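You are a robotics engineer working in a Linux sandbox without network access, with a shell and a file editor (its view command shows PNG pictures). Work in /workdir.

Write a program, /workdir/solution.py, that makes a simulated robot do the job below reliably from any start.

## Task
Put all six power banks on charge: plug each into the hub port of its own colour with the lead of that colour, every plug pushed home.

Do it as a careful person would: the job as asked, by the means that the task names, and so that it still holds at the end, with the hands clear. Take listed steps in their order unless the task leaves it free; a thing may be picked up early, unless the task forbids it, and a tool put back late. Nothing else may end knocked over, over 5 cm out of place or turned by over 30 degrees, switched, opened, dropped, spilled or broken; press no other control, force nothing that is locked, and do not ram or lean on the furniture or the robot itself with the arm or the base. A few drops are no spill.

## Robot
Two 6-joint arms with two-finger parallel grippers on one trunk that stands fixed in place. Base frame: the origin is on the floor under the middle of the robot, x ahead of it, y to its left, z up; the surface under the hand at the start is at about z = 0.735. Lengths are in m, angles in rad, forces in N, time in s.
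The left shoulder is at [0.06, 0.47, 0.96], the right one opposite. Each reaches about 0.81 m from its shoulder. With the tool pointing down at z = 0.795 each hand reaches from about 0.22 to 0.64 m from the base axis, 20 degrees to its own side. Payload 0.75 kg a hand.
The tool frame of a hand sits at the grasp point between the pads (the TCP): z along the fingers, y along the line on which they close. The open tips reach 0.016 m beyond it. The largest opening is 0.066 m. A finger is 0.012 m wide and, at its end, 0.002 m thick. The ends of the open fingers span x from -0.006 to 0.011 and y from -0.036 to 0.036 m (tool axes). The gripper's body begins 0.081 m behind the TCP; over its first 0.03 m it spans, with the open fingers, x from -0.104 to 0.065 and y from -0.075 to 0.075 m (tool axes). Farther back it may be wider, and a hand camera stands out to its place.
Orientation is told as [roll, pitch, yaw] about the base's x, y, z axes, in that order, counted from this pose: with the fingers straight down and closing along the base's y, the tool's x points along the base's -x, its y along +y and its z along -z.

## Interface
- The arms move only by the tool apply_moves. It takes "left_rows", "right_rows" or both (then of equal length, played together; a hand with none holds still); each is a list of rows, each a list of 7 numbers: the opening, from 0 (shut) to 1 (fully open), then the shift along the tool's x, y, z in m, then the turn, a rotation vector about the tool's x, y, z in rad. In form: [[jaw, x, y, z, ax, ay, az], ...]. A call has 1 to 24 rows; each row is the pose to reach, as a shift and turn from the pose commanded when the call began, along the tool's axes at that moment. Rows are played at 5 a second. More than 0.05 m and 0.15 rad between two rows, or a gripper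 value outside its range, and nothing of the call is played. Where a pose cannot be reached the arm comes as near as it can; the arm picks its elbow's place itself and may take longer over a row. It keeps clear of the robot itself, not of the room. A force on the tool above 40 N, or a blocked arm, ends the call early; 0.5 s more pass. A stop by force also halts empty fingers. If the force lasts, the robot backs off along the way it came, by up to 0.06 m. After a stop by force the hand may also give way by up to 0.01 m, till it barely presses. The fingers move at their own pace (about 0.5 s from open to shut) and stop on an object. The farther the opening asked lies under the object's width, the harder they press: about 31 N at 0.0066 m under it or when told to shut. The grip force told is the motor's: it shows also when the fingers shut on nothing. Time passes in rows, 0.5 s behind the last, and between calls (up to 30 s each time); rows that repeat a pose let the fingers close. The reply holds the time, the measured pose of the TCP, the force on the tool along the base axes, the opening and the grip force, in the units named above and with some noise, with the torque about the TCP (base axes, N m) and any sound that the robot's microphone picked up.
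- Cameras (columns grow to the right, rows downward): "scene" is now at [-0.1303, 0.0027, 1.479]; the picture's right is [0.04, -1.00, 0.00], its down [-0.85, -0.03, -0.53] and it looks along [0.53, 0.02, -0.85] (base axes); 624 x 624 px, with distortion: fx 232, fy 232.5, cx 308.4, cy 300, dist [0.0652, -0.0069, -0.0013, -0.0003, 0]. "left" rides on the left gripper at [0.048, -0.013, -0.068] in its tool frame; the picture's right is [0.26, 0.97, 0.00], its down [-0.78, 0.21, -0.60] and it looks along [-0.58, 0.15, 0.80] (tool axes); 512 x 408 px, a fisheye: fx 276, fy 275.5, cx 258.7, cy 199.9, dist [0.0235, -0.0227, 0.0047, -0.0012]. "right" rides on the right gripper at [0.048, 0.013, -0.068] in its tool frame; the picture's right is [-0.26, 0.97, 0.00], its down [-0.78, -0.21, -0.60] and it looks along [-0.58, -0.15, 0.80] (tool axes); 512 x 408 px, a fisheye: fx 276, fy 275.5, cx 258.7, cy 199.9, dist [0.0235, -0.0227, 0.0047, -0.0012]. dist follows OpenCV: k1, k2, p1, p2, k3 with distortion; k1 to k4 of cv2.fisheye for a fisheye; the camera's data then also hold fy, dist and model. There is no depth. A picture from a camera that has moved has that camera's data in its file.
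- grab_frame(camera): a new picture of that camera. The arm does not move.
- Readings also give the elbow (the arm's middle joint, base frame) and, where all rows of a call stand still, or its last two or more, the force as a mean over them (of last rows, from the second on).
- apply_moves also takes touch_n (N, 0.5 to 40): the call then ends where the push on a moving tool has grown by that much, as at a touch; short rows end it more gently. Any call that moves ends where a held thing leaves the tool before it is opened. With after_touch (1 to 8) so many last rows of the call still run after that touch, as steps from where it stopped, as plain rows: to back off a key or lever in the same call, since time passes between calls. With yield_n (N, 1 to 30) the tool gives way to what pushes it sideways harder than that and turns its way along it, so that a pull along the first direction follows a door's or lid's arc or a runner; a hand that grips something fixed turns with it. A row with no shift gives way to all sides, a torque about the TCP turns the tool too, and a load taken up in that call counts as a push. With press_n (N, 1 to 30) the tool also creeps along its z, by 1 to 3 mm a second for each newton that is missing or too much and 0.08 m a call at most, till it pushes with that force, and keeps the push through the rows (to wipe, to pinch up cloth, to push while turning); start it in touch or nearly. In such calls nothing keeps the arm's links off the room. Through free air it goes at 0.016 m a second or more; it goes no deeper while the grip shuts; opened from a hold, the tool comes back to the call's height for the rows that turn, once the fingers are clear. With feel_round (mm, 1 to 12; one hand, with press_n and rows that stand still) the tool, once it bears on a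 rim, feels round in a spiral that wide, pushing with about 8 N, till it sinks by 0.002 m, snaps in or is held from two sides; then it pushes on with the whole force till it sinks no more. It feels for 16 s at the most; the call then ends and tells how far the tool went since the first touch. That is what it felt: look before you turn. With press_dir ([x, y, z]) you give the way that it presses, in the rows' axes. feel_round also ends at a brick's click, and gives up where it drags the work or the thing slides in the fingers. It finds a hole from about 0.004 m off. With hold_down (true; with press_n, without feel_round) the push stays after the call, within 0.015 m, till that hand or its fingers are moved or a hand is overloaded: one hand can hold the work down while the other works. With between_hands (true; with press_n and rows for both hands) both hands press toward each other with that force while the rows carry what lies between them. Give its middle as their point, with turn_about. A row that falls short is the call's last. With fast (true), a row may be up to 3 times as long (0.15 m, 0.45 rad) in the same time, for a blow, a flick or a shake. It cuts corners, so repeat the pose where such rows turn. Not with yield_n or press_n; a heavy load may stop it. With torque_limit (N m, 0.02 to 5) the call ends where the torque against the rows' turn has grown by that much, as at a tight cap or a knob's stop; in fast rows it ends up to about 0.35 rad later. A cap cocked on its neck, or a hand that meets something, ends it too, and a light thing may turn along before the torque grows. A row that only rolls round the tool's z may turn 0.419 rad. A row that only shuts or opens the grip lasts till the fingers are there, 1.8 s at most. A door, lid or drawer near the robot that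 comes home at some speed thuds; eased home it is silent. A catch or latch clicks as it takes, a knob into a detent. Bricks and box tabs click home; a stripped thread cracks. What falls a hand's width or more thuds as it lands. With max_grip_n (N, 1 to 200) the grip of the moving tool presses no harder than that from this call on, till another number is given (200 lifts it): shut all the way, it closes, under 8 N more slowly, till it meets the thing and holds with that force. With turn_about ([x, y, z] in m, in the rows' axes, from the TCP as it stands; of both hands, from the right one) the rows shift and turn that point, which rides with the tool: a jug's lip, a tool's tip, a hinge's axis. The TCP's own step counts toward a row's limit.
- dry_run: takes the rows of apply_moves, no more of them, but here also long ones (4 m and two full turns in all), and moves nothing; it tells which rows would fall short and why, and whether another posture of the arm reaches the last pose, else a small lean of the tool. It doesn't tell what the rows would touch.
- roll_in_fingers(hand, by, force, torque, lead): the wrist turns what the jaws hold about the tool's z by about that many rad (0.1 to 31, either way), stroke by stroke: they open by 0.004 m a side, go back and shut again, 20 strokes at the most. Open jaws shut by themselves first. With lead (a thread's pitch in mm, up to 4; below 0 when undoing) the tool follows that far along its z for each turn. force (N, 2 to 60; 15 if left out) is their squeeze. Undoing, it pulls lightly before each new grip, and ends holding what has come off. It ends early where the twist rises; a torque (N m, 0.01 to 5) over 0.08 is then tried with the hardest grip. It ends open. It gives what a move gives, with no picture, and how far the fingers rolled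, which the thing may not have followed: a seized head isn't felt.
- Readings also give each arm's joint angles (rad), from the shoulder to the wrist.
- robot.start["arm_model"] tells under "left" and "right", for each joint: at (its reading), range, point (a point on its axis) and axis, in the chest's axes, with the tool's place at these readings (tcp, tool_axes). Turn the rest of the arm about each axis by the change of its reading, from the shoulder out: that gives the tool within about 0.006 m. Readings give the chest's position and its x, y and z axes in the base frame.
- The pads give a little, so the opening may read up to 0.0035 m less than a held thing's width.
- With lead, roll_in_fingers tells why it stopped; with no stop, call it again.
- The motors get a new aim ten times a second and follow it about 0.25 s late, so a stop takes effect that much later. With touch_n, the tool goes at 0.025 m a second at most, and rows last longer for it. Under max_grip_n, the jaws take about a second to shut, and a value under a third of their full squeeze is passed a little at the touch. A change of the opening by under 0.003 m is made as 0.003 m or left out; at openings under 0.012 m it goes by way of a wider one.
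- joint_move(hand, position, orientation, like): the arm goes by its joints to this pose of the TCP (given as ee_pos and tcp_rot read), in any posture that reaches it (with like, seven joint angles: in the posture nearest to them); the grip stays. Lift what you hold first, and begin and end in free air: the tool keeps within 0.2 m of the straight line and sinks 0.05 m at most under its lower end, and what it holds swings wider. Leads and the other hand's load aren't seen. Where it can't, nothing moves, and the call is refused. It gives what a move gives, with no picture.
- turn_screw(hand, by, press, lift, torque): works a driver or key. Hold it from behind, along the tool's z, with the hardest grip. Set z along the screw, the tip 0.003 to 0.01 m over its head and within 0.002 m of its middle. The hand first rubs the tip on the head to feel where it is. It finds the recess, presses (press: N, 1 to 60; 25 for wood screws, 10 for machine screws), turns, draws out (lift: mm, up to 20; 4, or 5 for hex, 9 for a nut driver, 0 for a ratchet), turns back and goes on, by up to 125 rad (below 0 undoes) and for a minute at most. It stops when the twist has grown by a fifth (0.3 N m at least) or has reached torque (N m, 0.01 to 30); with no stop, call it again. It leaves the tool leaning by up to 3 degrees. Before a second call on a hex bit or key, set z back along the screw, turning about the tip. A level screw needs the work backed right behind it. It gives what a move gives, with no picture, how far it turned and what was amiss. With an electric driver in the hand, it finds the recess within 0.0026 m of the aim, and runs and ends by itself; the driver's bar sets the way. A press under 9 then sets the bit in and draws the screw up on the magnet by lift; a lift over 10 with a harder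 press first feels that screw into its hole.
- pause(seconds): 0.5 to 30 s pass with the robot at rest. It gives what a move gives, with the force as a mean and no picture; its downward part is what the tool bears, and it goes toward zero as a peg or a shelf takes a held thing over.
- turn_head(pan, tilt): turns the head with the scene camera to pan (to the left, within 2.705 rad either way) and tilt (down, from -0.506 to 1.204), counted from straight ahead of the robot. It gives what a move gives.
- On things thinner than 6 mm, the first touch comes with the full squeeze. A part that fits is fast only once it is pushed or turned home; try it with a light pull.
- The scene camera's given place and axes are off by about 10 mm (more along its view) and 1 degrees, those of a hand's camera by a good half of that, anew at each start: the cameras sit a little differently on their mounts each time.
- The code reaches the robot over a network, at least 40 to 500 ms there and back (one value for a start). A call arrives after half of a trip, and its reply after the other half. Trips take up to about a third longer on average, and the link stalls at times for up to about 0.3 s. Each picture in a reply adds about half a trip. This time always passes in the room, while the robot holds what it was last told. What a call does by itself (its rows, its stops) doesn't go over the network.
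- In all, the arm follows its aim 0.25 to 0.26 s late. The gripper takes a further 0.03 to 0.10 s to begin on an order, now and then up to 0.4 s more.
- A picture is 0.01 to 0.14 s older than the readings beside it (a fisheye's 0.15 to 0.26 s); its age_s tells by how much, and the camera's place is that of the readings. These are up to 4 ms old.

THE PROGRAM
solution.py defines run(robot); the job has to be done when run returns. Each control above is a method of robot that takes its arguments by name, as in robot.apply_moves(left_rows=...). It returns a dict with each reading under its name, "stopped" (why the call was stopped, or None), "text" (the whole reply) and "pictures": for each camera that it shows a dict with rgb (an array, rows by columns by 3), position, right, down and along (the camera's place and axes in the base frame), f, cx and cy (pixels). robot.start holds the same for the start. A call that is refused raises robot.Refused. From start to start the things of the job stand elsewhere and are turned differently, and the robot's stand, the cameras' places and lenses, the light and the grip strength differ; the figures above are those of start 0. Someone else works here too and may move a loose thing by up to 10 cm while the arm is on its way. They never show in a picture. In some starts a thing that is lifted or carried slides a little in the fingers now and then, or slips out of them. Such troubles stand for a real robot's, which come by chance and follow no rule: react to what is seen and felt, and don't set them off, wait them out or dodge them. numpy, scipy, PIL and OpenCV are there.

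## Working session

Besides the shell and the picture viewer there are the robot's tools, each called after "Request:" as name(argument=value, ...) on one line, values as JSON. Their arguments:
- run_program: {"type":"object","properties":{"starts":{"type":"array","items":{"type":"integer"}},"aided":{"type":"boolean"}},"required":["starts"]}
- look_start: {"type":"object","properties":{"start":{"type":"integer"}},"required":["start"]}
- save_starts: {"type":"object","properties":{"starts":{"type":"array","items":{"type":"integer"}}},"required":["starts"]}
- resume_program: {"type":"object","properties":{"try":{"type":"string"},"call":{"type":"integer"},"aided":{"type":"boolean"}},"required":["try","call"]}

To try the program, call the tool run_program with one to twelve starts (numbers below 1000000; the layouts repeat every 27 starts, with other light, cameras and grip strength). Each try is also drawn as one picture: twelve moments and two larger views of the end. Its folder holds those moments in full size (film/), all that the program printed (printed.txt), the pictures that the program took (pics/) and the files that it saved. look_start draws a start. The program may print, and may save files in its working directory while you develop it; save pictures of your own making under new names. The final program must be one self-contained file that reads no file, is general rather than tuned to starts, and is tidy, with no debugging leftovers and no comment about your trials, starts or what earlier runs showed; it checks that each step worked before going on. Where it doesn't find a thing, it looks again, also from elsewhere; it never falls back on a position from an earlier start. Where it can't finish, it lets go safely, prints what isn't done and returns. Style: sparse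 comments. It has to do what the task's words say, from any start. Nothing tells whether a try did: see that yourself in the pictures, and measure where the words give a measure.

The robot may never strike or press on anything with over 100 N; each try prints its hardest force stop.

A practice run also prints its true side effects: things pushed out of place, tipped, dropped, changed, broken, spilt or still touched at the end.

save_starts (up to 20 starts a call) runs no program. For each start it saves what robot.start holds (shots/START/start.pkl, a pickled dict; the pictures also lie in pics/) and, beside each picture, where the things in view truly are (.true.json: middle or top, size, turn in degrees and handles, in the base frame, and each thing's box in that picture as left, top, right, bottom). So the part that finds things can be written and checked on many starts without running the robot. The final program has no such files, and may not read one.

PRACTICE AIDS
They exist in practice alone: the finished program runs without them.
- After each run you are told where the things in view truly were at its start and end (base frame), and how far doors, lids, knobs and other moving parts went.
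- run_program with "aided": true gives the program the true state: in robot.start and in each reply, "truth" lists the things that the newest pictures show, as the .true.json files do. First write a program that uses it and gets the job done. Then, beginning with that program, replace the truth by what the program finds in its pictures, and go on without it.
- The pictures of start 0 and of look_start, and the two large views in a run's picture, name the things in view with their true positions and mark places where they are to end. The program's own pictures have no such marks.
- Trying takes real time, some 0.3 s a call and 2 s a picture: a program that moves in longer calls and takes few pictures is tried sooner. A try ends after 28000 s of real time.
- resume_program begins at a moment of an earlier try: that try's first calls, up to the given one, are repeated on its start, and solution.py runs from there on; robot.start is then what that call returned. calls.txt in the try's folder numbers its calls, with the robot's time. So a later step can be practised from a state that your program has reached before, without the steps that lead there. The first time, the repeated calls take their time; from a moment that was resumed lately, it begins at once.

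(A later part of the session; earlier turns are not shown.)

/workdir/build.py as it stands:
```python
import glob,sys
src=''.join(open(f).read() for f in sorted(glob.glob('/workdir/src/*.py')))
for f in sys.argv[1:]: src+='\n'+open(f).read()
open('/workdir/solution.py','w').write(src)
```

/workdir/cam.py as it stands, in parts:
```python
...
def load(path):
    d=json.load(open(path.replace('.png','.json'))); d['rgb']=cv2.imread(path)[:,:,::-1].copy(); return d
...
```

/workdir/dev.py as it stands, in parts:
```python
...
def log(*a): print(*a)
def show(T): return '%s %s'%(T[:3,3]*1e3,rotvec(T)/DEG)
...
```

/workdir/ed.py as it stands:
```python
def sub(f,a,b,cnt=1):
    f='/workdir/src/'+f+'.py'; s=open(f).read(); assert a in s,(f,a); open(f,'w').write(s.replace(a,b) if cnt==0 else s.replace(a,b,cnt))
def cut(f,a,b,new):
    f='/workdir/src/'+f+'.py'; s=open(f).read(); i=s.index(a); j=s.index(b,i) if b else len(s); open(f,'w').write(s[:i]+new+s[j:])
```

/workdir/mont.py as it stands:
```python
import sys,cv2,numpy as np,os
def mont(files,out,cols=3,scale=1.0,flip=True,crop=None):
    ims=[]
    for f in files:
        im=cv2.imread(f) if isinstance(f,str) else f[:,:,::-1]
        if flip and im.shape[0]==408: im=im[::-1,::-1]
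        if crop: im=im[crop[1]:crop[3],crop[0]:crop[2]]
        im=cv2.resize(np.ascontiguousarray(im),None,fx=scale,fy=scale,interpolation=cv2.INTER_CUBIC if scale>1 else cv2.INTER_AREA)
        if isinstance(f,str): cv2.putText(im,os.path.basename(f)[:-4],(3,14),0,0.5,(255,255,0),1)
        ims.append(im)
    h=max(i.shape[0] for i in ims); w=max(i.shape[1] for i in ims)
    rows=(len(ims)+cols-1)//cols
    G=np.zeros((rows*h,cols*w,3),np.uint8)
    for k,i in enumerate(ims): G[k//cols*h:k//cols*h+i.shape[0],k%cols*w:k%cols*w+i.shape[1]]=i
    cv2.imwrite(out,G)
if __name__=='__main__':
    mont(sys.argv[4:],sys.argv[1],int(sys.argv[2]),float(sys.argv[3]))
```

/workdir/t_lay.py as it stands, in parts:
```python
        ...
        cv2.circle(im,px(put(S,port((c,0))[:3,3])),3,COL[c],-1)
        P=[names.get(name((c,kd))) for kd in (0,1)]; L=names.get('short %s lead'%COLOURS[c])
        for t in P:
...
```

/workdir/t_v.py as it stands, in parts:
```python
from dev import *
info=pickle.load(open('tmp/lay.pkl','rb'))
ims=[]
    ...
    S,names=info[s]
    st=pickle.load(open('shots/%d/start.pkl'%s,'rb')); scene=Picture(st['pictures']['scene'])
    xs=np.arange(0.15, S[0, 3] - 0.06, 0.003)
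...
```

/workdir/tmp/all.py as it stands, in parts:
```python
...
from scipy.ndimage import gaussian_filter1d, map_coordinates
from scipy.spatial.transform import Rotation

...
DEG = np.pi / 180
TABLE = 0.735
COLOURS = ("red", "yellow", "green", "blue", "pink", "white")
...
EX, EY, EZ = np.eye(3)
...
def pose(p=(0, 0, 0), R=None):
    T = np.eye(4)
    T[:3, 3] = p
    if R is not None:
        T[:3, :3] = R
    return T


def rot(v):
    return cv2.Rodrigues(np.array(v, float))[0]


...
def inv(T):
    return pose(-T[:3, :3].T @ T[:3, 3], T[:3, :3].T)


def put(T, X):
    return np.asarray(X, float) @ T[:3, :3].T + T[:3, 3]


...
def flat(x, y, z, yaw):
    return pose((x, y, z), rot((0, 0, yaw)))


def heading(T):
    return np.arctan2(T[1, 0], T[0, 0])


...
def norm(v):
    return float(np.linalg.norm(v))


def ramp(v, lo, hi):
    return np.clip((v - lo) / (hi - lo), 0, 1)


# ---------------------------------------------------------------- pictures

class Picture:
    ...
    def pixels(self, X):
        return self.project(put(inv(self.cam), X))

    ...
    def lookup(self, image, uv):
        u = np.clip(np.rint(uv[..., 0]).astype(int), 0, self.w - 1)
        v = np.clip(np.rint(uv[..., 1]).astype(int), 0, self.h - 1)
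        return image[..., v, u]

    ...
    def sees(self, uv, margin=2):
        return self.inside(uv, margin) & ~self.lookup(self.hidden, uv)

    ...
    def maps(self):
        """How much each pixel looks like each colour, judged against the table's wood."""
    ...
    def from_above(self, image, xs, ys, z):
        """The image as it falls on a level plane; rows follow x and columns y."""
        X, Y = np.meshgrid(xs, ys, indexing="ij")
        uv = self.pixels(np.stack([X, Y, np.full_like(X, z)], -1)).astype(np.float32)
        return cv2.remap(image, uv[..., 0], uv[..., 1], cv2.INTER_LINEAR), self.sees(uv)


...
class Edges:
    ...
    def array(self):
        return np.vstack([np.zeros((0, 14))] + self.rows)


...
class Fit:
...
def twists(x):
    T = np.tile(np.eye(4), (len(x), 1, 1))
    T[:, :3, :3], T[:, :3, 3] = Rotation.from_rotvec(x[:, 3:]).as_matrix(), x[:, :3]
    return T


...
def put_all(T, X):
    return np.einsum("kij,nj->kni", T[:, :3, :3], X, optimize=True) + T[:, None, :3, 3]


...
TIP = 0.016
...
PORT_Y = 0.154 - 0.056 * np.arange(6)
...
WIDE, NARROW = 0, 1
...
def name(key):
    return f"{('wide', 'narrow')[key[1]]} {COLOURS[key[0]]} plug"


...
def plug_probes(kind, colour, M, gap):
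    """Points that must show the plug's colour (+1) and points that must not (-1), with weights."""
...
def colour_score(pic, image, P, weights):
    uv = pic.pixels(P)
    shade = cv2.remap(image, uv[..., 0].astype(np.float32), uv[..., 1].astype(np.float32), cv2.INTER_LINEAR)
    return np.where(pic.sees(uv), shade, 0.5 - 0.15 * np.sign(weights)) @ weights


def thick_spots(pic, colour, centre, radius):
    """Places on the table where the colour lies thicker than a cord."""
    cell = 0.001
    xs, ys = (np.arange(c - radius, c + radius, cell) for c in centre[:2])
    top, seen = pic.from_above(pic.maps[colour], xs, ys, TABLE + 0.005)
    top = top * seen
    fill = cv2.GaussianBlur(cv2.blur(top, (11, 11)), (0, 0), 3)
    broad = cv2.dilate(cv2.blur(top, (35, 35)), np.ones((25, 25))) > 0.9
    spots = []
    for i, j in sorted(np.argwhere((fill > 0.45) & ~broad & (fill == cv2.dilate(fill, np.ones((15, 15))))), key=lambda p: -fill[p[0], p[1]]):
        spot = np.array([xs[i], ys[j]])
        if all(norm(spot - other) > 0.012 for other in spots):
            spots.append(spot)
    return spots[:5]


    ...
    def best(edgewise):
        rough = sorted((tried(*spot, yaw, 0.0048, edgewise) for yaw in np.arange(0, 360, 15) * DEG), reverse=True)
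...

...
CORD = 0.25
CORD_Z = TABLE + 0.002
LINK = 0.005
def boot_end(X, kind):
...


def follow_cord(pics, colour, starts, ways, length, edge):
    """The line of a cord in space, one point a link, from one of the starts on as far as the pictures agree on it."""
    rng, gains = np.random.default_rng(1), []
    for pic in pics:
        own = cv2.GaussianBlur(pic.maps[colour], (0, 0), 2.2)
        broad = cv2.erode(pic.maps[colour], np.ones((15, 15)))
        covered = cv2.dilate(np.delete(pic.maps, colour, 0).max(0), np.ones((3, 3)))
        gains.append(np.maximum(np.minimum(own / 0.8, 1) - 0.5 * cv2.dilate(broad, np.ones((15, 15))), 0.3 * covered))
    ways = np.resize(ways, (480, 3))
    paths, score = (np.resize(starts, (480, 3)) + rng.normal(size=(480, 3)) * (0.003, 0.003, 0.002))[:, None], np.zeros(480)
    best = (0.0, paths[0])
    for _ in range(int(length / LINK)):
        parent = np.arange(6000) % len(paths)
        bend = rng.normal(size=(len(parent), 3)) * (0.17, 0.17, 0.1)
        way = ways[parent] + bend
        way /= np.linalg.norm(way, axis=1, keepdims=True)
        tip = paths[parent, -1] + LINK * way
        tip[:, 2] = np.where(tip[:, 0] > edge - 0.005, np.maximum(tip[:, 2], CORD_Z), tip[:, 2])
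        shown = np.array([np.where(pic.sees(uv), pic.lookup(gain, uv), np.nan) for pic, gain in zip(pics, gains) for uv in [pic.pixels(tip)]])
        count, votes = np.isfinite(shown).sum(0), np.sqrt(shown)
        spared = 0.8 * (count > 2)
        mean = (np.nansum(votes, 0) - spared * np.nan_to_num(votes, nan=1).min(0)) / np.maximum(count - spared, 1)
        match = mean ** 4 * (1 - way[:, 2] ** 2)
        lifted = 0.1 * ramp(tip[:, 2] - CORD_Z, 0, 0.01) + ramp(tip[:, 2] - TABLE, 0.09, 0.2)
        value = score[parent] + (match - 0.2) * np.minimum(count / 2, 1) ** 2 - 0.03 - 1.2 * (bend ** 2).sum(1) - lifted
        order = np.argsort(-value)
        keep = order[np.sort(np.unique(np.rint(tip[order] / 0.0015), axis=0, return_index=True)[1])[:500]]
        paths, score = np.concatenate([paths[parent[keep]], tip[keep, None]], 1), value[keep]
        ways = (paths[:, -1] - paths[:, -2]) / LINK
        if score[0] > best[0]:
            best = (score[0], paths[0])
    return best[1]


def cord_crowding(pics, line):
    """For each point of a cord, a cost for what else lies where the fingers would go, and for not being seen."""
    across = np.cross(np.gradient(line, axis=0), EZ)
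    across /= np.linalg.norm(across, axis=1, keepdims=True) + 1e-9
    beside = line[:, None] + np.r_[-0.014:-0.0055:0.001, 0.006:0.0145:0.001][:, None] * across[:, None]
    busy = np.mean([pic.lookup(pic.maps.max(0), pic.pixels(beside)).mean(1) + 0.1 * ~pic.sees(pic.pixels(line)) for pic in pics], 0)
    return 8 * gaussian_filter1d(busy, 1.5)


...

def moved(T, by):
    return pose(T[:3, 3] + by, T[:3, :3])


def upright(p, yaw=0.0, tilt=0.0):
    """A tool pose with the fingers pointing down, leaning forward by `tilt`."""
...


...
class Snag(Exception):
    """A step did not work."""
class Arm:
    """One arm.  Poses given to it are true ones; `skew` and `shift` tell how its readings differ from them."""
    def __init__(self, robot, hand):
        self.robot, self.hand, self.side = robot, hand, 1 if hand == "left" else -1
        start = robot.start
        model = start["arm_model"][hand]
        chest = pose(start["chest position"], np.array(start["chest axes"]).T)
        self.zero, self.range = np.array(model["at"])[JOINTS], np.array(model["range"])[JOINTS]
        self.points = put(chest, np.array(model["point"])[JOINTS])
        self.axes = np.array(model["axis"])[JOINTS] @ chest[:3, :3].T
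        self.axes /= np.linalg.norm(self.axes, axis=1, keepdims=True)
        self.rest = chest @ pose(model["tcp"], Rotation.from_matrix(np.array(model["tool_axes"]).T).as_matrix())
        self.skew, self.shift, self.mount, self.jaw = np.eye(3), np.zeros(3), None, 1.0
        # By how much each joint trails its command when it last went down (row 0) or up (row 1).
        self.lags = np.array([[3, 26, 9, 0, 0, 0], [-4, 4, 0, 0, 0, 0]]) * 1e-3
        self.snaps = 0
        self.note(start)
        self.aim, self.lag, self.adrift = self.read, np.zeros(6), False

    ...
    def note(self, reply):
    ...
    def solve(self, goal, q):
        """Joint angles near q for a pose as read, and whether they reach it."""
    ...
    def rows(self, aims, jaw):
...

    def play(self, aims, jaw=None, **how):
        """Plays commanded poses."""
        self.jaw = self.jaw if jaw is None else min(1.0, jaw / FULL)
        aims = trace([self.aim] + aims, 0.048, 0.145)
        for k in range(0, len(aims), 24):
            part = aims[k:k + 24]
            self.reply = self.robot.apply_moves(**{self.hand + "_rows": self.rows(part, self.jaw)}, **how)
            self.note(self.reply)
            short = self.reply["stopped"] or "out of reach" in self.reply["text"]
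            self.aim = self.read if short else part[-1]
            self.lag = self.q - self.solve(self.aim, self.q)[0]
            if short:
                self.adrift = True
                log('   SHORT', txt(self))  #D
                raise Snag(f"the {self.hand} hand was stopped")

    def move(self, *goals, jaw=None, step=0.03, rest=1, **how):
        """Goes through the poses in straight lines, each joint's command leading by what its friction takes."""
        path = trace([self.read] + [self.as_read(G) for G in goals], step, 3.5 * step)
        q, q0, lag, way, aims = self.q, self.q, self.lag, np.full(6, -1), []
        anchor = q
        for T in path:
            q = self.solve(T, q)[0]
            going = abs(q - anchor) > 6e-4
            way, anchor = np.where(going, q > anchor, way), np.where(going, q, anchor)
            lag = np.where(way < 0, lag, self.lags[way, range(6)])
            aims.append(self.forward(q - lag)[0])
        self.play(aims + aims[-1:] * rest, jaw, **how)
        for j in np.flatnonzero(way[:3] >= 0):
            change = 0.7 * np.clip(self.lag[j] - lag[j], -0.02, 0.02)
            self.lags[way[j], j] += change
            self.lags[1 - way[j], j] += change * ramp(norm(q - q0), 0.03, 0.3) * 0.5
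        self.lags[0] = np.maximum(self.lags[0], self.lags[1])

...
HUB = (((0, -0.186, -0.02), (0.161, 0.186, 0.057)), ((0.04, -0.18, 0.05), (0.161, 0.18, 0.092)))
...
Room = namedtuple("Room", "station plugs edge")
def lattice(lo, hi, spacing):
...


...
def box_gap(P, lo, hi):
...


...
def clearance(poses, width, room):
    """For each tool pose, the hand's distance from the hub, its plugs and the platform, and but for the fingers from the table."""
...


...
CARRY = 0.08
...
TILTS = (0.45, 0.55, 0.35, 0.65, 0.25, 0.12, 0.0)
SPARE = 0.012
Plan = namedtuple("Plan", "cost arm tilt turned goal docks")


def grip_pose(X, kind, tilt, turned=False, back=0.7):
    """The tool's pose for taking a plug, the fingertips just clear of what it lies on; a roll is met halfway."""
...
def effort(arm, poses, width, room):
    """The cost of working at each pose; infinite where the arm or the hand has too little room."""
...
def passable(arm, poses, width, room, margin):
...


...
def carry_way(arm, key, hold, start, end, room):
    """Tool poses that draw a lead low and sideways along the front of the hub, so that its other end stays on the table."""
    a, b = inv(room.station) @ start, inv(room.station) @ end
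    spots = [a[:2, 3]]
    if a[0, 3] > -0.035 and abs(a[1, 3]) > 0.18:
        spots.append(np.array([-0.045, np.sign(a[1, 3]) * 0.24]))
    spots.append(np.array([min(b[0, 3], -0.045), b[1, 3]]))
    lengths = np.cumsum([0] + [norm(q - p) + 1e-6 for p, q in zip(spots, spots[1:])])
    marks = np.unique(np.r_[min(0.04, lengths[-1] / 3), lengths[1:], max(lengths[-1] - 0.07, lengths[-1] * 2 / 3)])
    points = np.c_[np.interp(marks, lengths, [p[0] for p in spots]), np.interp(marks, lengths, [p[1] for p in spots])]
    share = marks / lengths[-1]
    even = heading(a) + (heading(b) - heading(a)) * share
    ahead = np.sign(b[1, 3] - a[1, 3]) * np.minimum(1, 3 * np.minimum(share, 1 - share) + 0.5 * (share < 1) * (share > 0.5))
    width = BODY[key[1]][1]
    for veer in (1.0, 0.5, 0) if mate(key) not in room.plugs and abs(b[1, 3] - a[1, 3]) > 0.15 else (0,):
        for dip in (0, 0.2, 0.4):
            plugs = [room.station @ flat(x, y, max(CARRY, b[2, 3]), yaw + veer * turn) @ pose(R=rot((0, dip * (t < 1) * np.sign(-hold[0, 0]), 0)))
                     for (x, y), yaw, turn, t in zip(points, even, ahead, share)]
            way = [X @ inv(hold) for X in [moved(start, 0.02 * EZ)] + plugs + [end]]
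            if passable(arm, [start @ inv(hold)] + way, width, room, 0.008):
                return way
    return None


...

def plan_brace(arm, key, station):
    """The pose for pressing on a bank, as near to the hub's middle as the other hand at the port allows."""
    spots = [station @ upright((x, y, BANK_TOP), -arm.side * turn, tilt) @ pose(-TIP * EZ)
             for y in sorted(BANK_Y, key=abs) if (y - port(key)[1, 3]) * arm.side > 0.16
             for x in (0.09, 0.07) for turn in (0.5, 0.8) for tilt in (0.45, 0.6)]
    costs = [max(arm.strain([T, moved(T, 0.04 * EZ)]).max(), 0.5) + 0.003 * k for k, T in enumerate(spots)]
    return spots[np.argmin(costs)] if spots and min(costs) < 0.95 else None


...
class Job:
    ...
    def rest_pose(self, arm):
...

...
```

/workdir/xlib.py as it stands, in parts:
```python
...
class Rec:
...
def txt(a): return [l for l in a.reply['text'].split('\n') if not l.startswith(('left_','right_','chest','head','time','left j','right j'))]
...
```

View /workdir/tmp/a.png

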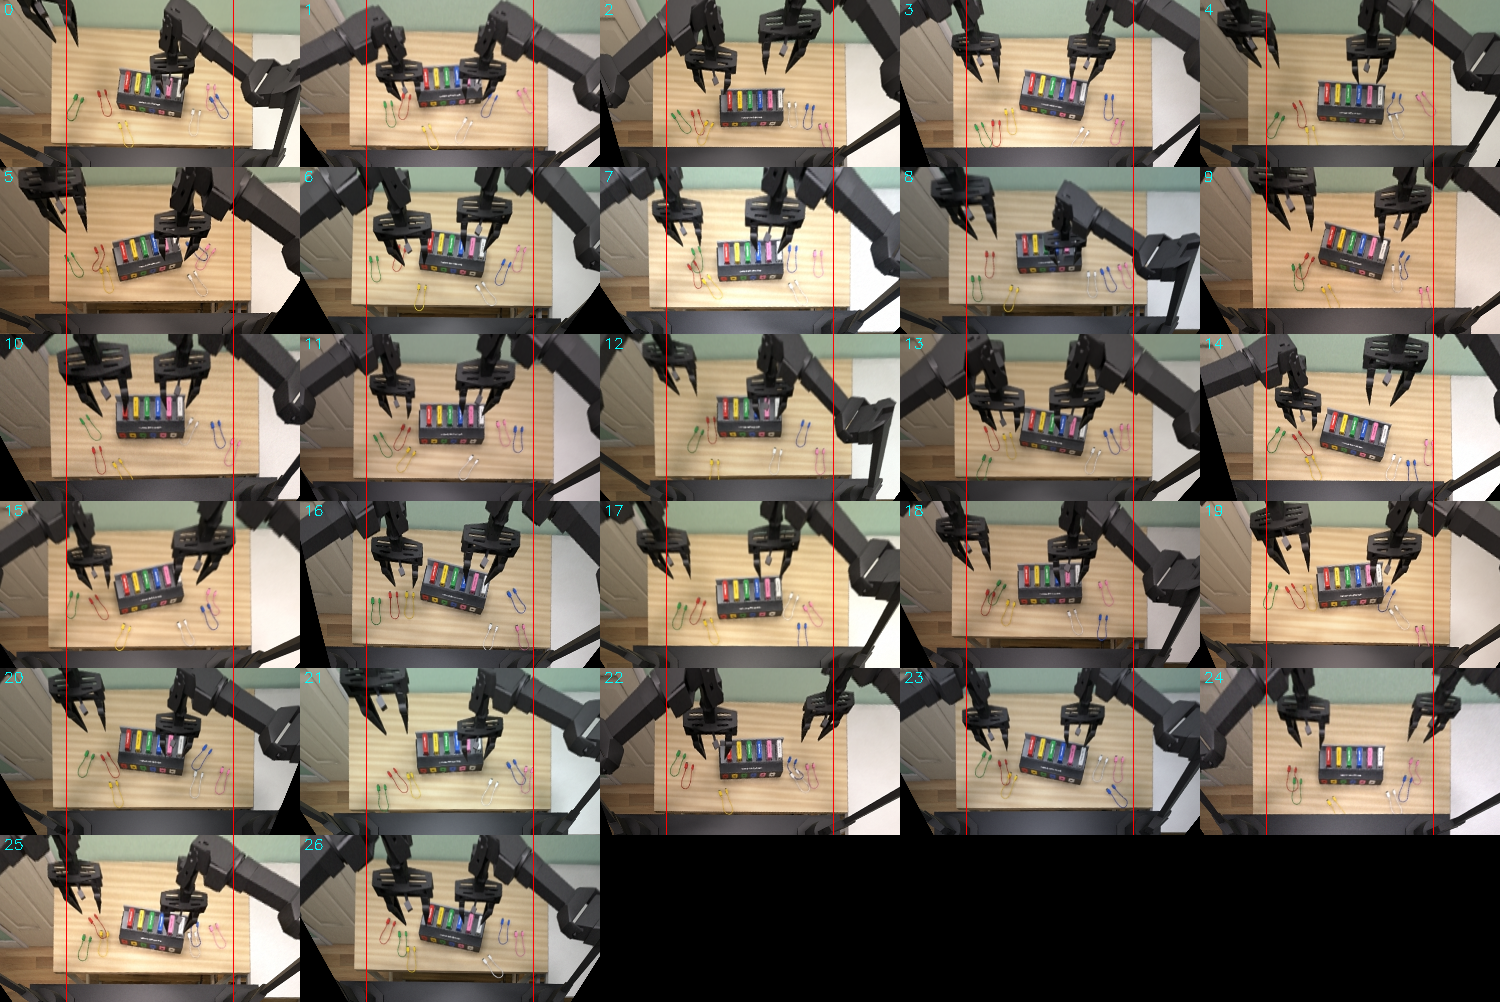

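```bash
cd /workdir; cp -r src tmp/src_027; cat > tmp/e1.py <<'E'
import sys; sys.path.insert(0,'/workdir')
from ed import *
sub('a_base','from scipy.spatial.transform','from scipy.spatial import KDTree\nfrom scipy.spatial.transform')
# ---- cords
sub('c_ucord','''    """The line of a cord in space, one point a link, from one of the starts on as far as the pictures agree on it."""
    rng, gains = np.random.default_rng(1), []
    for pic in pics:
        own = cv2.GaussianBlur(pic.maps[colour], (0, 0), 2.2)''','''    """The line of a cord, one point a link, from one of the starts on as far as the pictures agree on it; from one picture it is level."""
    rng, gains, solid = np.random.default_rng(1), [], len(pics) > 1
    for pic in pics:
        own = cv2.GaussianBlur(pic.maps[colour], (0, 0), 1.2 + solid)''')
sub('c_ucord','(0.003, 0.003, 0.002))','(0.003, 0.003, 0.002 * solid))')
sub('c_ucord','(0.17, 0.17, 0.1)','(0.17, 0.17, 0.1 * solid)')
sub('c_ucord','np.minimum(count / 2, 1) ** 2','np.minimum(count / (1 + solid), 1) ** 2')
sub('c_ucord','def cord_crowding(pics, line):','''def lead_line(pic, colour, plugs, edge):
    """The line of a cord on the table, from one of the plugs (pose, kind) on, and whether it reaches the other."""
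    ends, lines = [np.r_[boot_end(*plug)[:2], CORD_Z] for plug in plugs], []
    for k, (X, _) in enumerate(plugs):
        line = follow_cord([pic], colour, [ends[k]], [-X[:3, 0] * (1, 1, 0)], CORD + 0.05, edge)
        gaps = np.linalg.norm(line[40:] - ends[k - 1], axis=1)
        if len(plugs) == 2 and len(gaps) and gaps.min() < 0.012:
            return line[:41 + gaps.argmin()], True
        lines.append(line[:round(CORD / LINK) + 2])
    return max(lines, key=len), False


def across(line):
    sideways = np.cross(np.gradient(line, axis=0), EZ)
    return sideways / (np.linalg.norm(sideways, axis=1, keepdims=True) + 1e-9)


def lying_on(pic, colour, line, others):
    """The one of the other colours that hides a stretch of the cord, if any."""
    fine = np.concatenate([np.linspace(a, b, 5, endpoint=False) for a, b in zip(line, line[1:])])
    uv = pic.pixels(fine[:, None] + np.linspace(-0.004, 0.004, 17)[:, None] * across(fine)[:, None])
    shown = pic.lookup(pic.maps, uv).sum(-1) * pic.sees(uv).all(-1)
    usual = np.median(shown[colour])
    hides = {other: ((shown[colour] < 0.45 * usual) & (shown[other] > 0.5 * usual)).sum() for other in others}
    return max((other for other in others if hides[other] > 1), key=hides.get, default=None)


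def cord_crowding(pics, line):''')
cut('c_ucord','    across = np.cross(np.gradient(line, axis=0), EZ)\n    across /=','    busy =','''    beside = line[:, None] + np.r_[-0.014:-0.0055:0.001, 0.006:0.0145:0.001][:, None] * across(line)[:, None]
''')
sub('c_tplug','def thick_spots(','''def nudged(pic, key, X):
    """A plug's pose, shifted along the table to where its colour fits it best."""
    P, weights = plug_probes(key[1], key[0], inv(pic.cam) @ X, 0.001)
    grid = np.array([(a, b, 0) for a, b in product(np.linspace(-0.008, 0.008, 17), repeat=2)])
    scores = colour_score(pic, pic.maps[key[0]], put(X, P) + grid[:, None], weights) - 5 * np.linalg.norm(grid, axis=1)
    return moved(X, grid[scores.argmax()])


def thick_spots(''')
# ---- arms
sub('d_arm','''def moved(T, by):
    return pose(T[:3, 3] + by, T[:3, :3])


''','')
sub('a_base','def heading(T):','''def moved(T, by):
    return pose(T[:3, 3] + by, T[:3, :3])


def heading(T):''')
sub('d_arm','self.snaps = 0','self.snaps, self.other = 0, None')
cut('d_arm','            short = self.reply["stopped"]','    def move(','''            if self.reply["stopped"]:
                self.other.note(self.reply)
                self.other.halt()
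            if self.reply["stopped"] or "out of reach" in self.reply["text"]:
                self.halt()
                log('   SHORT', txt(self))  #D
                raise Snag(f"the {self.hand} hand was stopped")
            self.aim = part[-1]
            self.lag = self.q - self.solve(self.aim, self.q)[0]

    def halt(self):
        """After a stop the robot's own aim is only roughly known, till the next move by the joints."""
        self.aim, self.lag, self.adrift = self.read, np.zeros(6), True

''')
# ---- plans
sub('f_plan','''    spots.append(np.array([min(b[0, 3], -0.045), b[1, 3]]))
''','''    sidelong = key[1] == WIDE and 0.02 < b[2, 3] and 0.02 < b[1, 3] - a[1, 3] < 0.2 and all(other[0] <= key[0] for other in room.plugs)
    spots.append(np.array([min(b[0, 3], -0.045), b[1, 3] - min(0.04, b[1, 3] - a[1, 3]) * sidelong]))
''')
sub('f_plan','max(CARRY, b[2, 3])','max(CARRY - 0.04 * sidelong, b[2, 3])')
sub('f_plan','def plan_brace(','''def berth(colour):
    """Where a lead's plugs should lie before they are plugged in: clear of the loop that the lead before it makes."""
    return np.array([-0.05, PORT_Y[colour] - 0.025 - ASIDE * (colour > 0)])


def lane(colour):
    """The room in front of the hub that a lead needs while it is plugged in."""
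    return (-0.21, berth(colour)[1] - 0.04, 0), (0, PORT_Y[colour] + 0.01, 0)


def places(colour, room, taken):
    """Free places for a lead, as poses of the point between its plugs, each with a cost."""
    grid = np.array(list(product(np.arange(-0.095, 0.25, 0.015), berth(colour)[1] + np.arange(-0.72, 0.72, 0.015), np.linspace(-0.9, 0.9, 7))))
    spots = room.station @ twists(np.c_[grid[:, :2], np.zeros((len(grid), 3)), grid[:, 2]])
    points = put_all(spots, np.array([(x, y, 0) for x in np.linspace(0.01, -HAIRPIN, 7) for y in (-0.025, 0.025)]))
    free = KDTree(taken[:, :2]).query(points[..., :2])[0]
    from_hub = box_gap(put(inv(room.station), points), *HUB[0])
    depth = points[..., 0] - room.edge
    cost = 10 * np.linalg.norm(grid[:, :2] - berth(colour), axis=1) + grid[:, 2] ** 2 + 3 * ramp(free[:, :6].min(1), 0.04, 0.01)
    cost += 1.5 * ramp(free.min(1), 0.03, 0) + ramp(from_hub.min(1), 0.035, 0.02) + 2 * ramp(depth[:, 6:8].mean(1), 0.02, -0.02)
    ok = (free[:, :6].min(1) > 0.012) & (from_hub.min(1) > 0.022) & (depth[:, :4].min(1) > 0.025)
    ok &= (abs(points[..., 1] - room.station[1, 3]).max(1) < 0.5) & ((grid[:, 0] < -0.02) | (from_hub.min(1) > 0.05))
    return spots[ok], cost[ok]


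def plan_ferry(arms, bend, skew, spots, costs, room):
    """Lifts a lead by its bend till it hangs, and lays it out with its plugs at one of the spots.

    bend: the grip's place, x toward the plugs.  skew: by how much the cord is turned there.  Gives the arm, the tool's poses and the spot.
    """
    leans = np.array(list(product((0, 0.3, -0.3, -0.6), (0, 0.3, -0.3, 0.55, -0.55, 0.8))))
    laying = [pose((x - HAIRPIN, 0, z)) for x, z in LAYING]
    options = []
    for arm, turn in product(arms, (np.pi / 2, -np.pi / 2)):
        hands = np.array([flat(0, 0, 0, skew) @ pose(R=rot(lean * EY)) @ upright((0, 0, 0), turn, tilt) @ pose(-TIP * EZ) for lean, tilt in leans])
        first = effort(arm, bend @ hands, 0.02, room) + np.maximum(arm.strain(pose(LAYING[0][1] * EZ) @ bend @ hands), 0.5) ** 4
        first = np.where((abs(leans) < (0.4, 0.6)).all(1), first + leans ** 2 @ (3, 1.5), np.inf)
        near = np.argsort(costs + 50 * (np.linalg.norm(spots[:, :2, 3] - arm.points[1][:2], axis=1) > 0.72))[:300]
        for j, H in enumerate(hands if np.isfinite(first).any() and len(near) else ()):
            joined = first + ((leans - leans[j]) ** 2).sum(1)
            strain = np.max([arm.strain(spots[near] @ T @ H) for T in (laying[0], laying[-1])], 0)
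            total = costs[near] + joined.min() + strain ** 2 + 0.3 * leans[j] @ leans[j]
            ok = np.flatnonzero(strain < 0.88)
            ok = ok[clearance(spots[near[ok]] @ laying[-1] @ H, 0.014, room) > 0.012] if len(ok) else ok
            options += [(total[k], arm, bend @ hands[joined.argmin()], H, spots[near[k]]) for k in ok[np.argsort(total[ok])[:3]]]
    for cost, arm, G, H, spot in sorted(options, key=lambda option: option[0]):
        way = [G, moved(G, LAYING[0][1] * EZ)] + [spot @ T @ H for T in laying]
        if passable(arm, way, 0.004, room, 0.008):
            log('  ferry cost %.2f' % cost, arm.hand, show(inv(room.station) @ spot), show(inv(bend) @ G), show(H))  #D
            return arm, way, spot
    return None


def plan_brace(''')
sub('f_plan','SPARE = 0.012\n','SPARE = 0.012\nHAIRPIN = 0.15\nASIDE = 0.065\nLAYING = ((0.1, 0.24), (0.09, 0.15), (0.04, 0.08), (0, 0.03), (0, 0.012))\n')
E
python3 tmp/e1.py; cat > t_ferry.py <<'E'
from dev import *
import time
info=pickle.load(open('tmp/lay.pkl','rb'))
class R: pass
for s in [int(a) for a in sys.argv[1:]] or range(27):
    S,names=info[s]; S=moved(S,(0.02,0,0))
    r=R(); r.start=pickle.load(open('shots/%d/start.pkl'%s,'rb')); arms=[Arm(r,'left'),Arm(r,'right')]
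    scene=Picture(r.start['pictures']['scene']); xs=np.arange(0.15, S[0, 3] - 0.08, 0.003)
    light = np.median(scene.from_above(scene.rgb.mean(-1), xs, S[1, 3] + np.linspace(-0.25, 0.25, 50), TABLE)[0], 1)
    dark = np.flatnonzero(light < 0.72 * light[-5:].mean()); edge=(xs[dark[-1]] if len(dark) else xs[0])+0.02
    out='%2d'%s; 
    for c in range(6):
        P=[names.get(name((c,kd))) for kd in (0,1)]; L=names.get('short %s lead'%COLOURS[c])
        if all(P):
            a=(P[0]['yaw']+90)*DEG; ce=np.mean([t['centre'] for t in P],0); F=flat(ce[0],ce[1],TABLE,a)@pose(-0.145*EX)
        elif L: F=flat(L['centre'][0]-0.07,L['centre'][1],TABLE,0)
        else: continue
        plugs={(k,kd) for k in range(c) for kd in (0,1)}
        taken=np.vstack([np.full((1,3),9.)]+[put(S,lattice((-0.13,PORT_Y[k]-0.06,0),(0,PORT_Y[k]+0.01,0),0.015)) for k in range(c)])
        room=Room(S,plugs,edge); t0=time.time()
        import io,contextlib
        with contextlib.redirect_stdout(io.StringIO()) as o: p=plan_ferry(arms,F,0,*places(c,room,taken),room)
        if p is None: out+=' | %s NONE      '%COLOURS[c][0]; continue
        X=inv(S)@p[2]; out+=' | %s%s %s %4.0f %4.0f %3.0f'%(COLOURS[c][0],p[0].hand[0],o.getvalue().split()[2],*(X[:2,3]-berth(c))*1e3,heading(X)/DEG)
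    print(out,'%.1f'%(time.time()-t0),flush=True)
E
python3 t_ferry.py
```

```text
 0 | rl 0.18   -0    0  -0 | yl 0.58   -0    0  -0 | gl 0.30    0    0  -0 | br 0.70    0    0  17 | pr 0.34    0    0  -0 | wr 0.48   15  -15  17 4.2
 1 | rl 0.10   -0    0  -0 | yr 0.60   -0    0  -0 | gl 0.88  -15   15  -0 | br 0.06   -0    0  -0 | pr 0.06    0    0  -0 | wr 0.36   -0    0  -0 9.3
 2 | rl 1.66   60  135  -0 | yl 2.98   60  255  -0 | gl 3.38  105  315  -0 | br 1.87    0    0  52 | pr 1.65   60 -105  -0 | wr 0.98   15    0  34 4.3
 3 | rl 0.49    0    0  -0 | yl 0.74   -0    0 -17 | gl 2.31   -0    0 -17 | br 0.52    0    0 -17 | pr 0.70   -0    0 -17 | w NONE       0.2
 4 | rl 0.81  -15    0 -34 | y NONE       | gl 2.02  -15  -15 -34 | br 1.68  -15    0  52 | pr 1.30   15  -45  34 | wr 0.99   30  -30 -17 4.4
 5 | rl 0.59    0    0  17 | yl 0.59    0    0  -0 | gl 0.68    0   15  -0 | br 0.06    0    0  -0 | pr 0.06   -0    0  -0 | wr 0.07    0    0  -0 5.0
 6 | rl 0.12   -0    0  -0 | yl 0.73   -0    0  -0 | gl 0.68   -0    0  -0 | br 0.18   -0    0  -0 | pr 0.18   -0    0  -0 | wr 0.20    0    0  -0 4.5
 7 | rl 0.27    0    0  -0 | yl 0.91    0   15  -0 | gl 1.69  -30  -15 -34 | br 0.34    0    0  -0 | pr 0.18    0    0  -0 | wr 0.36    0    0  -0 4.0
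 8 | rl 0.06    0    0  -0 | yl 0.54    0    0  -0 | gl 0.34   -0    0  -0 | br 0.18   -0    0  -0 | pr 0.08   -0    0  -0 | wr 0.06   -0    0  -0 4.5
 9 | rl 0.06    0    0  -0 | yl 1.39    0    0  -0 | gl 0.43    0    0 -17 | br 0.48    0    0  -0 | p NONE       | wr 0.18   -0    0  -0 3.8
10 | rl 0.37    0    0  -0 | y NONE       | gl 0.48  -15   15  -0 | br 0.18   -0    0  -0 | pr 0.29    0    0  -0 | wr 0.06    0    0  -0 4.2
11 | rl 0.42   -0    0 -17 | yl 1.00  -15    0 -17 | gl 2.62  -15   15 -17 | br 0.18    0    0  -0 | pr 0.18   -0    0  -0 | wr 0.36   -0    0  -0 4.3
12 | rl 0.06    0    0  -0 | y NONE       | gl 0.29    0    0  -0 | br 0.24    0    0  -0 | pr 0.54    0    0  -0 | wr 0.42    0    0  -0 7.1
13 | rl 0.30   -0    0  -0 | yl 0.72    0    0 -17 | gl 2.68  -30  -15 -34 | br 0.52   -0    0 -17 | pr 0.93    0    0 -17 | wr 0.87   30  -30 -17 4.1
14 | rl 0.32    0    0  -0 | yr 1.86  -15    0  52 | gl 2.40  -30  -15 -34 | b NONE       | pr 1.60   90 -105  -0 | wr 1.53   75  -60 -17 3.9
15 | rl 0.54    0    0  -0 | yl 1.30    0    0 -17 | gl 2.23  -15   15 -17 | br 0.12    0    0  -0 | pr 0.06    0    0  -0 | wr 0.36    0    0  -0 4.3
16 | rl 0.29    0    0  -0 | yl 0.85  -15    0 -17 | gl 1.23  -30   15  -0 | br 0.18    0    0  -0 | pr 0.36    0    0  -0 | wr 0.66    0    0  -0 3.5
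17 | rl 0.18    0    0  -0 | yl 0.88    0    0 -17 | gl 0.91    0    0 -17 | b NONE       | pr 0.22    0    0  -0 | wr 0.18    0    0  -0 4.3
18 | rl 0.06    0    0  -0 | yl 0.29    0    0  -0 | gl 0.43    0    0  -0 | br 0.24    0    0  -0 | pr 0.06    0    0  -0 | wr 0.06    0    0  -0 8.1
19 | rl 0.19   -0    0  -0 | yl 0.50    0    0  -0 | gl 1.05    0    0  -0 | br 0.06   -0    0  -0 | p NONE       | wr 0.13   -0    0  -0 4.4
20 | rl 0.06    0    0  -0 | yl 0.54    0    0  -0 | gl 0.25    0    0  -0 | br 0.24    0    0  -0 | pr 0.15    0    0  -0 | wr 0.06    0    0  -0 3.8
21 | rl 0.06    0    0  -0 | yl 0.29    0    0  -0 | gl 0.94    0    0  -0 | br 0.14    0    0  -0 | pr 0.13    0    0  -0 | wr 0.36   -0    0  -0 4.0
22 | rl 0.47   -0    0  -0 | yr 0.44   -0    0  -0 | gl 3.03  -15  285  -0 | br 0.18   -0    0  -0 | pr 0.09   -0    0  -0 | wr 0.19    0    0  -0 4.0
23 | rl 0.06    0    0  -0 | yl 0.27   -0    0  -0 | gl 0.73  -15    0 -17 | br 0.36   -0    0  -0 | pr 0.36    0   15  -0 | wr 0.60   30  -30  -0 3.1
24 | rl 0.53    0    0 -17 | y NONE       | gl 2.86  -15    0 -34 | br 0.36    0    0  -0 | pr 0.18    0    0  -0 | w NONE       0.1
25 | rl 0.28    0    0  -0 | yl 0.43    0    0 -17 | gl 0.85    0    0 -17 | br 1.19    0    0  -0 | pr 1.39   60 -105  -0 | wr 1.02   45  -60 -17 4.3
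26 | rl 0.06   -0    0  -0 | yl 0.31   -0    0 -17 | gl 0.52   -0    0 -17 | br 1.21    0    0 -17 | pr 1.35   75 -105  -0 | wr 1.21   60  -60  -0 3.7
```

```bash
cd /workdir; cat plat.py | head -30; cat > x_plat.py <<'E'
def run(robot):
    job=JOB[0]=Job(Rec(robot))
    for arm in job.arms: arm.other=job.arms[arm is job.arms[0]]
    arm=job.arms[0]
    for a in job.arms: a.move(job.rest_pose(a))
    first=True
    for y in (0.15,0.4,-0.1):
      for turn in (-np.pi/2,):
        for lean,tilt in ((0,0),(0.3,0),(0.5,0),(0.7,0),(0,0.5),(0.3,0.5),(0.5,0.5)):
            H=pose(R=rot(lean*EY))@upright((0,0,0),turn,tilt)@pose(-TIP*EZ)
            xs=np.arange(0.28,0.09,-0.01)
            poses=[pose((0.3,y,0.95))@H]+[pose((x,y,TABLE))@H for x in xs]
            r=robot.dry_run(left_rows=arm.rows(poses,0.3))
            if first: print(r); first=False
            room=Room(pose((0.6,0,TABLE)),set(),0.2)
            c=clearance(poses[1:],0.02,room); st=arm.strain(poses[1:])
            print(y,lean,tilt,'mine ok to %.2f'%xs[(c>0.005)].min(),'strain %.2f %.2f'%(st[0],st[10]),'|',r['text'][:230].replace('\n',' '))
E
python3 build.py xlib.py x_plat.py
```

```text
from dev import *
p=loadpic('runs/019_start0/pics/045_right.png'); s=loadpic('runs/019_start0/pics/044_scene.png')
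print(p.cam[:3,3])
ims=[]
im=p.rgb.astype(np.uint8).copy()
# scene ray through the platform's front edge
xs=np.arange(0.1,0.35,.001); ys=np.arange(-.05,.2,.005)
top,_=s.from_above(s.rgb,xs,ys,TABLE); prof=top.mean((1,2)); print([(round(x,3),int(v)) for x,v in zip(xs[90:160:4],prof[90:160:4])])
xe=.213
for z,c in ((.735,(255,0,0)),(.785,(0,255,0)),(.835,(0,0,255)),(.885,(255,255,0))):
    x=s.cam[0,3]+(xe-s.cam[0,3])*(s.cam[2,3]-z)/(s.cam[2,3]-TABLE); print(z,x)
    for y in np.arange(-.1,.7,.02):
        uv=p.pixels(np.array([x,y,z])); cv2.circle(im,tuple(np.rint(uv).astype(int).tolist()),1,c,-1)
for y in np.arange(-.1,.7,.02):
    uv=p.pixels(np.array([.237,y,TABLE])); cv2.circle(im,tuple(np.rint(uv).astype(int).tolist()),1,(255,0,255),-1)
mont([im],'tmp/m.png',1,2)
```

Request:
run_program(starts=[4])

```text
start 4: the program ran to its end; ended at 7 s after 23 calls; force stops 0; side effects: none; picture: runs/029_start4/film.png
truly, at the start (base frame, m): short red lead middle [0.382, 0.292, 0.737]; wide red plug middle [0.452, 0.332, 0.739], turned -65.0 degrees; narrow red plug middle [0.47, 0.297, 0.739], turned -65.0 degrees; short yellow lead middle [0.235, 0.227, 0.737]; wide yellow plug middle [0.313, 0.261, 0.739], turned -80.0 degrees; narrow yellow plug middle [0.321, 0.222, 0.739], turned -80.0 degrees; short green lead middle [0.315, 0.46, 0.737]; wide green plug middle [0.398, 0.437, 0.739], turned -120.0 degrees; narrow green plug middle [0.379, 0.401, 0.739], turned -120.0 degrees; short blue lead middle [0.442, -0.258, 0.739]; wide blue plug middle [0.518, -0.249, 0.739], turned -100.0 degrees; narrow blue plug middle [0.511, -0.289, 0.739], turned -100.0 degrees; short pink lead middle [0.446, -0.459, 0.737]; wide pink plug middle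 [0.504, -0.396, 0.739], turned -56.0 degrees; narrow pink plug middle [0.527, -0.429, 0.739], turned -56.0 degrees; short white lead middle [0.311, -0.273, 0.737]
truly, at the end (base frame, m): short red lead middle [0.382, 0.292, 0.737]; wide red plug middle [0.452, 0.332, 0.739], turned -65.0 degrees; narrow red plug middle [0.47, 0.297, 0.739], turned -65.0 degrees; short yellow lead middle [0.235, 0.227, 0.737]; wide yellow plug middle [0.313, 0.261, 0.739], turned -80.0 degrees; narrow yellow plug middle [0.321, 0.222, 0.739], turned -80.0 degrees; short green lead middle [0.315, 0.46, 0.737]; wide green plug middle [0.398, 0.437, 0.739], turned -120.0 degrees; narrow green plug middle [0.379, 0.401, 0.739], turned -120.0 degrees; short blue lead middle [0.442, -0.258, 0.739]; wide blue plug middle [0.518, -0.249, 0.739], turned -100.0 degrees; narrow blue plug middle [0.511, -0.289, 0.739], turned -100.0 degrees; short pink lead middle [0.446, -0.459, 0.737]; wide pink plug middle [0.504, -0.396, 0.739], turned -56.0 degrees; narrow pink plug middle [0.527, -0.429, 0.739], turned -56.0 degrees; short white lead middle [0.311, -0.273, 0.737]
12, 13, 14, 15, 16, 17, 18, 19, 20, 21 (row 6: the arm would meet the robot's body; short by 0.009 m and 0.0 rad; no clear posture reaches the last pose from here)
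0.4 0.3 0.5 mine ok to 0.24 strain 0.00 0.19 | left hand would fall short: row 8, 9, 10, 11, 12, 13, 14, 15, 16, 17, 18, 19, 20, 21 (row 8: the arm would meet the robot's body; short by 0.004 m and 0.0 rad; no clear posture reaches the last pose from here)
0.4 0.5 0.5 mine ok to 0.22 strain 0.00 0.00 | left hand would fall short: row 10, 11, 12, 13, 14, 15, 16, 17, 18, 19, 20, 21 (row 10: the arm would meet the robot's body; short by 0.007 m and 0.0 rad; no clear posture reaches the last pose from here)
-0.1 0 0 mine ok to 0.26 strain 2.43 0.73 | left hand would fall short: row 1, 2, 3, 4, 5, 6, 7, 8, 9, 10, 11, 12, 13, 14, 15, 16, 17, 18, 19, 20, 21 (row 1: the arm is stretched; short by 0.062 m and 0.157 rad; no clear posture reaches the last pose from here)
-0.1 0.3 0 mine ok to 0.21 strain 2.54 1.42 | left hand would fall short: row 1, 2, 3, 4, 5, 6, 7, 8, 9, 10, 11, 12, 13, 14, 15, 16, 17, 18, 19, 20, 21 (row 1: the arm is stretched; short by 0.088 m and 0.227 rad; no clear posture reaches the last pose from here)
-0.1 0.5 0 mine ok to 0.19 strain 2.73 2.76 | left hand would fall short: row 1, 2, 3, 4, 5, 6, 7, 8, 9, 10, 11, 12, 13, 14, 15, 16, 17, 18, 19, 20, 21 (row 1: the arm is stretched; short by 0.102 m and 0.262 rad; no clear posture reaches the last pose from here)
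-0.1 0.7 0 mine ok to 0.18 strain 2.99 3.04 | left hand would fall short: row 1, 2, 3, 4, 5, 6, 7, 8, 9, 10, 11, 12, 13, 14, 15, 16, 17, 18, 19, 20, 21 (row 1: the arm is stretched; short by 0.114 m and 0.314 rad; no clear posture reaches the last pose from here)
-0.1 0 0.5 mine ok to 0.26 strain 0.00 0.36 | left hand would fall short: row 6, 7, 8, 9, 10, 11, 12, 13, 14, 15, 16, 17, 18, 19, 20, 21 (row 6: the arm would meet the robot's body; short by 0.009 m and 0.0 rad; no clear posture reaches the last pose from here)
-0.1 0.3 0.5 mine ok to 0.24 strain 0.12 0.00 | left hand would fall short: row 8, 9, 10, 11, 12, 13, 14, 15, 16, 17, 18, 19, 20, 21 (row 8: the arm would meet the robot's body; short by 0.004 m and 0.0 rad; no clear posture reaches the last pose from here)
-0.1 0.5 0.5 mine ok to 0.22 strain 0.43 0.00 | left hand would fall short: row 10, 11, 12, 13, 14, 15, 16, 17, 18, 19, 20, 21 (row 10: the arm would meet the robot's body; short by 0.007 m and 0.0 rad; no clear posture reaches the last pose from here)
```

```bash
cd /workdir; sed 's/row \([0-9]*\), [0-9, ]*(/row \1.. (/; s/left hand would fall short//; s/no clear posture.*//' runs/029_start4/printed.txt | cut -c1-170 | head -16; grep -n "mine" -A0 runs/029_start4/printed.txt | wc -l
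```

```text
{'stopped': None, 'text': ": row 6.. (row 6: the arm would meet the robot's body; short by 0.009 m and 0.0 rad; 
0.15 0 0 mine ok to 0.26 strain 0.00 0.00 | : row 6.. (row 6: the arm would meet the robot's body; short by 0.009 m and 0.0 rad; 
0.15 0.3 0 mine ok to 0.21 strain 0.00 0.00 | : row 9.. (row 9: the arm would meet the robot's body; short by 0.004 m and 0.0 rad; 
0.15 0.5 0 mine ok to 0.19 strain 0.00 0.00 | : row 11.. (row 11: the arm would meet the robot's body; short by 0.012 m and 0.0 rad; 
0.15 0.7 0 mine ok to 0.18 strain 0.00 0.00 | : row 11.. (row 11: the arm would meet the robot's body; short by 0.007 m and 0.0 rad; 
0.15 0 0.5 mine ok to 0.26 strain 0.43 0.77 | : row 6.. (row 6: the arm would meet the robot's body; short by 0.009 m and 0.0 rad; 
0.15 0.3 0.5 mine ok to 0.24 strain 0.00 0.13 | : row 8.. (row 8: the arm would meet the robot's body; short by 0.004 m and 0.0 rad; 
0.15 0.5 0.5 mine ok to 0.22 strain 0.00 0.00 | : row 10.. (row 10: the arm would meet the robot's body; short by 0.007 m and 0.0 rad; 
0.4 0 0 mine ok to 0.26 strain 0.49 1.08 | : row 6.. (row 6: the arm would meet the robot's body; short by 0.009 m and 0.0 rad; 
0.4 0.3 0 mine ok to 0.21 strain 0.00 0.03 | : row 9.. (row 9: the arm would meet the robot's body; short by 0.004 m and 0.0 rad; 
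0.4 0.5 0 mine ok to 0.19 strain 0.00 0.00 | : row 11.. (row 11: the arm would meet the robot's body; short by 0.012 m and 0.0 rad; 
0.4 0.7 0 mine ok to 0.18 strain 0.00 0.00 | : row 11.. (row 11: the arm would meet the robot's body; short by 0.006 m and 0.0 rad; 
0.4 0 0.5 mine ok to 0.26 strain 0.46 0.88 | : row 6.. (row 6: the arm would meet the robot's body; short by 0.009 m and 0.0 rad; 
0.4 0.3 0.5 mine ok to 0.24 strain 0.00 0.19 | : row 8.. (row 8: the arm would meet the robot's body; short by 0.004 m and 0.0 rad; 
0.4 0.5 0.5 mine ok to 0.22 strain 0.00 0.00 | : row 10.. (row 10: the arm would meet the robot's body; short by 0.007 m and 0.0 rad; 
-0.1 0 0 mine ok to 0.26 strain 2.43 0.73 | : row 1.. (row 1: the arm is stretched; short by 0.062 m and 0.157 rad; 
21
```

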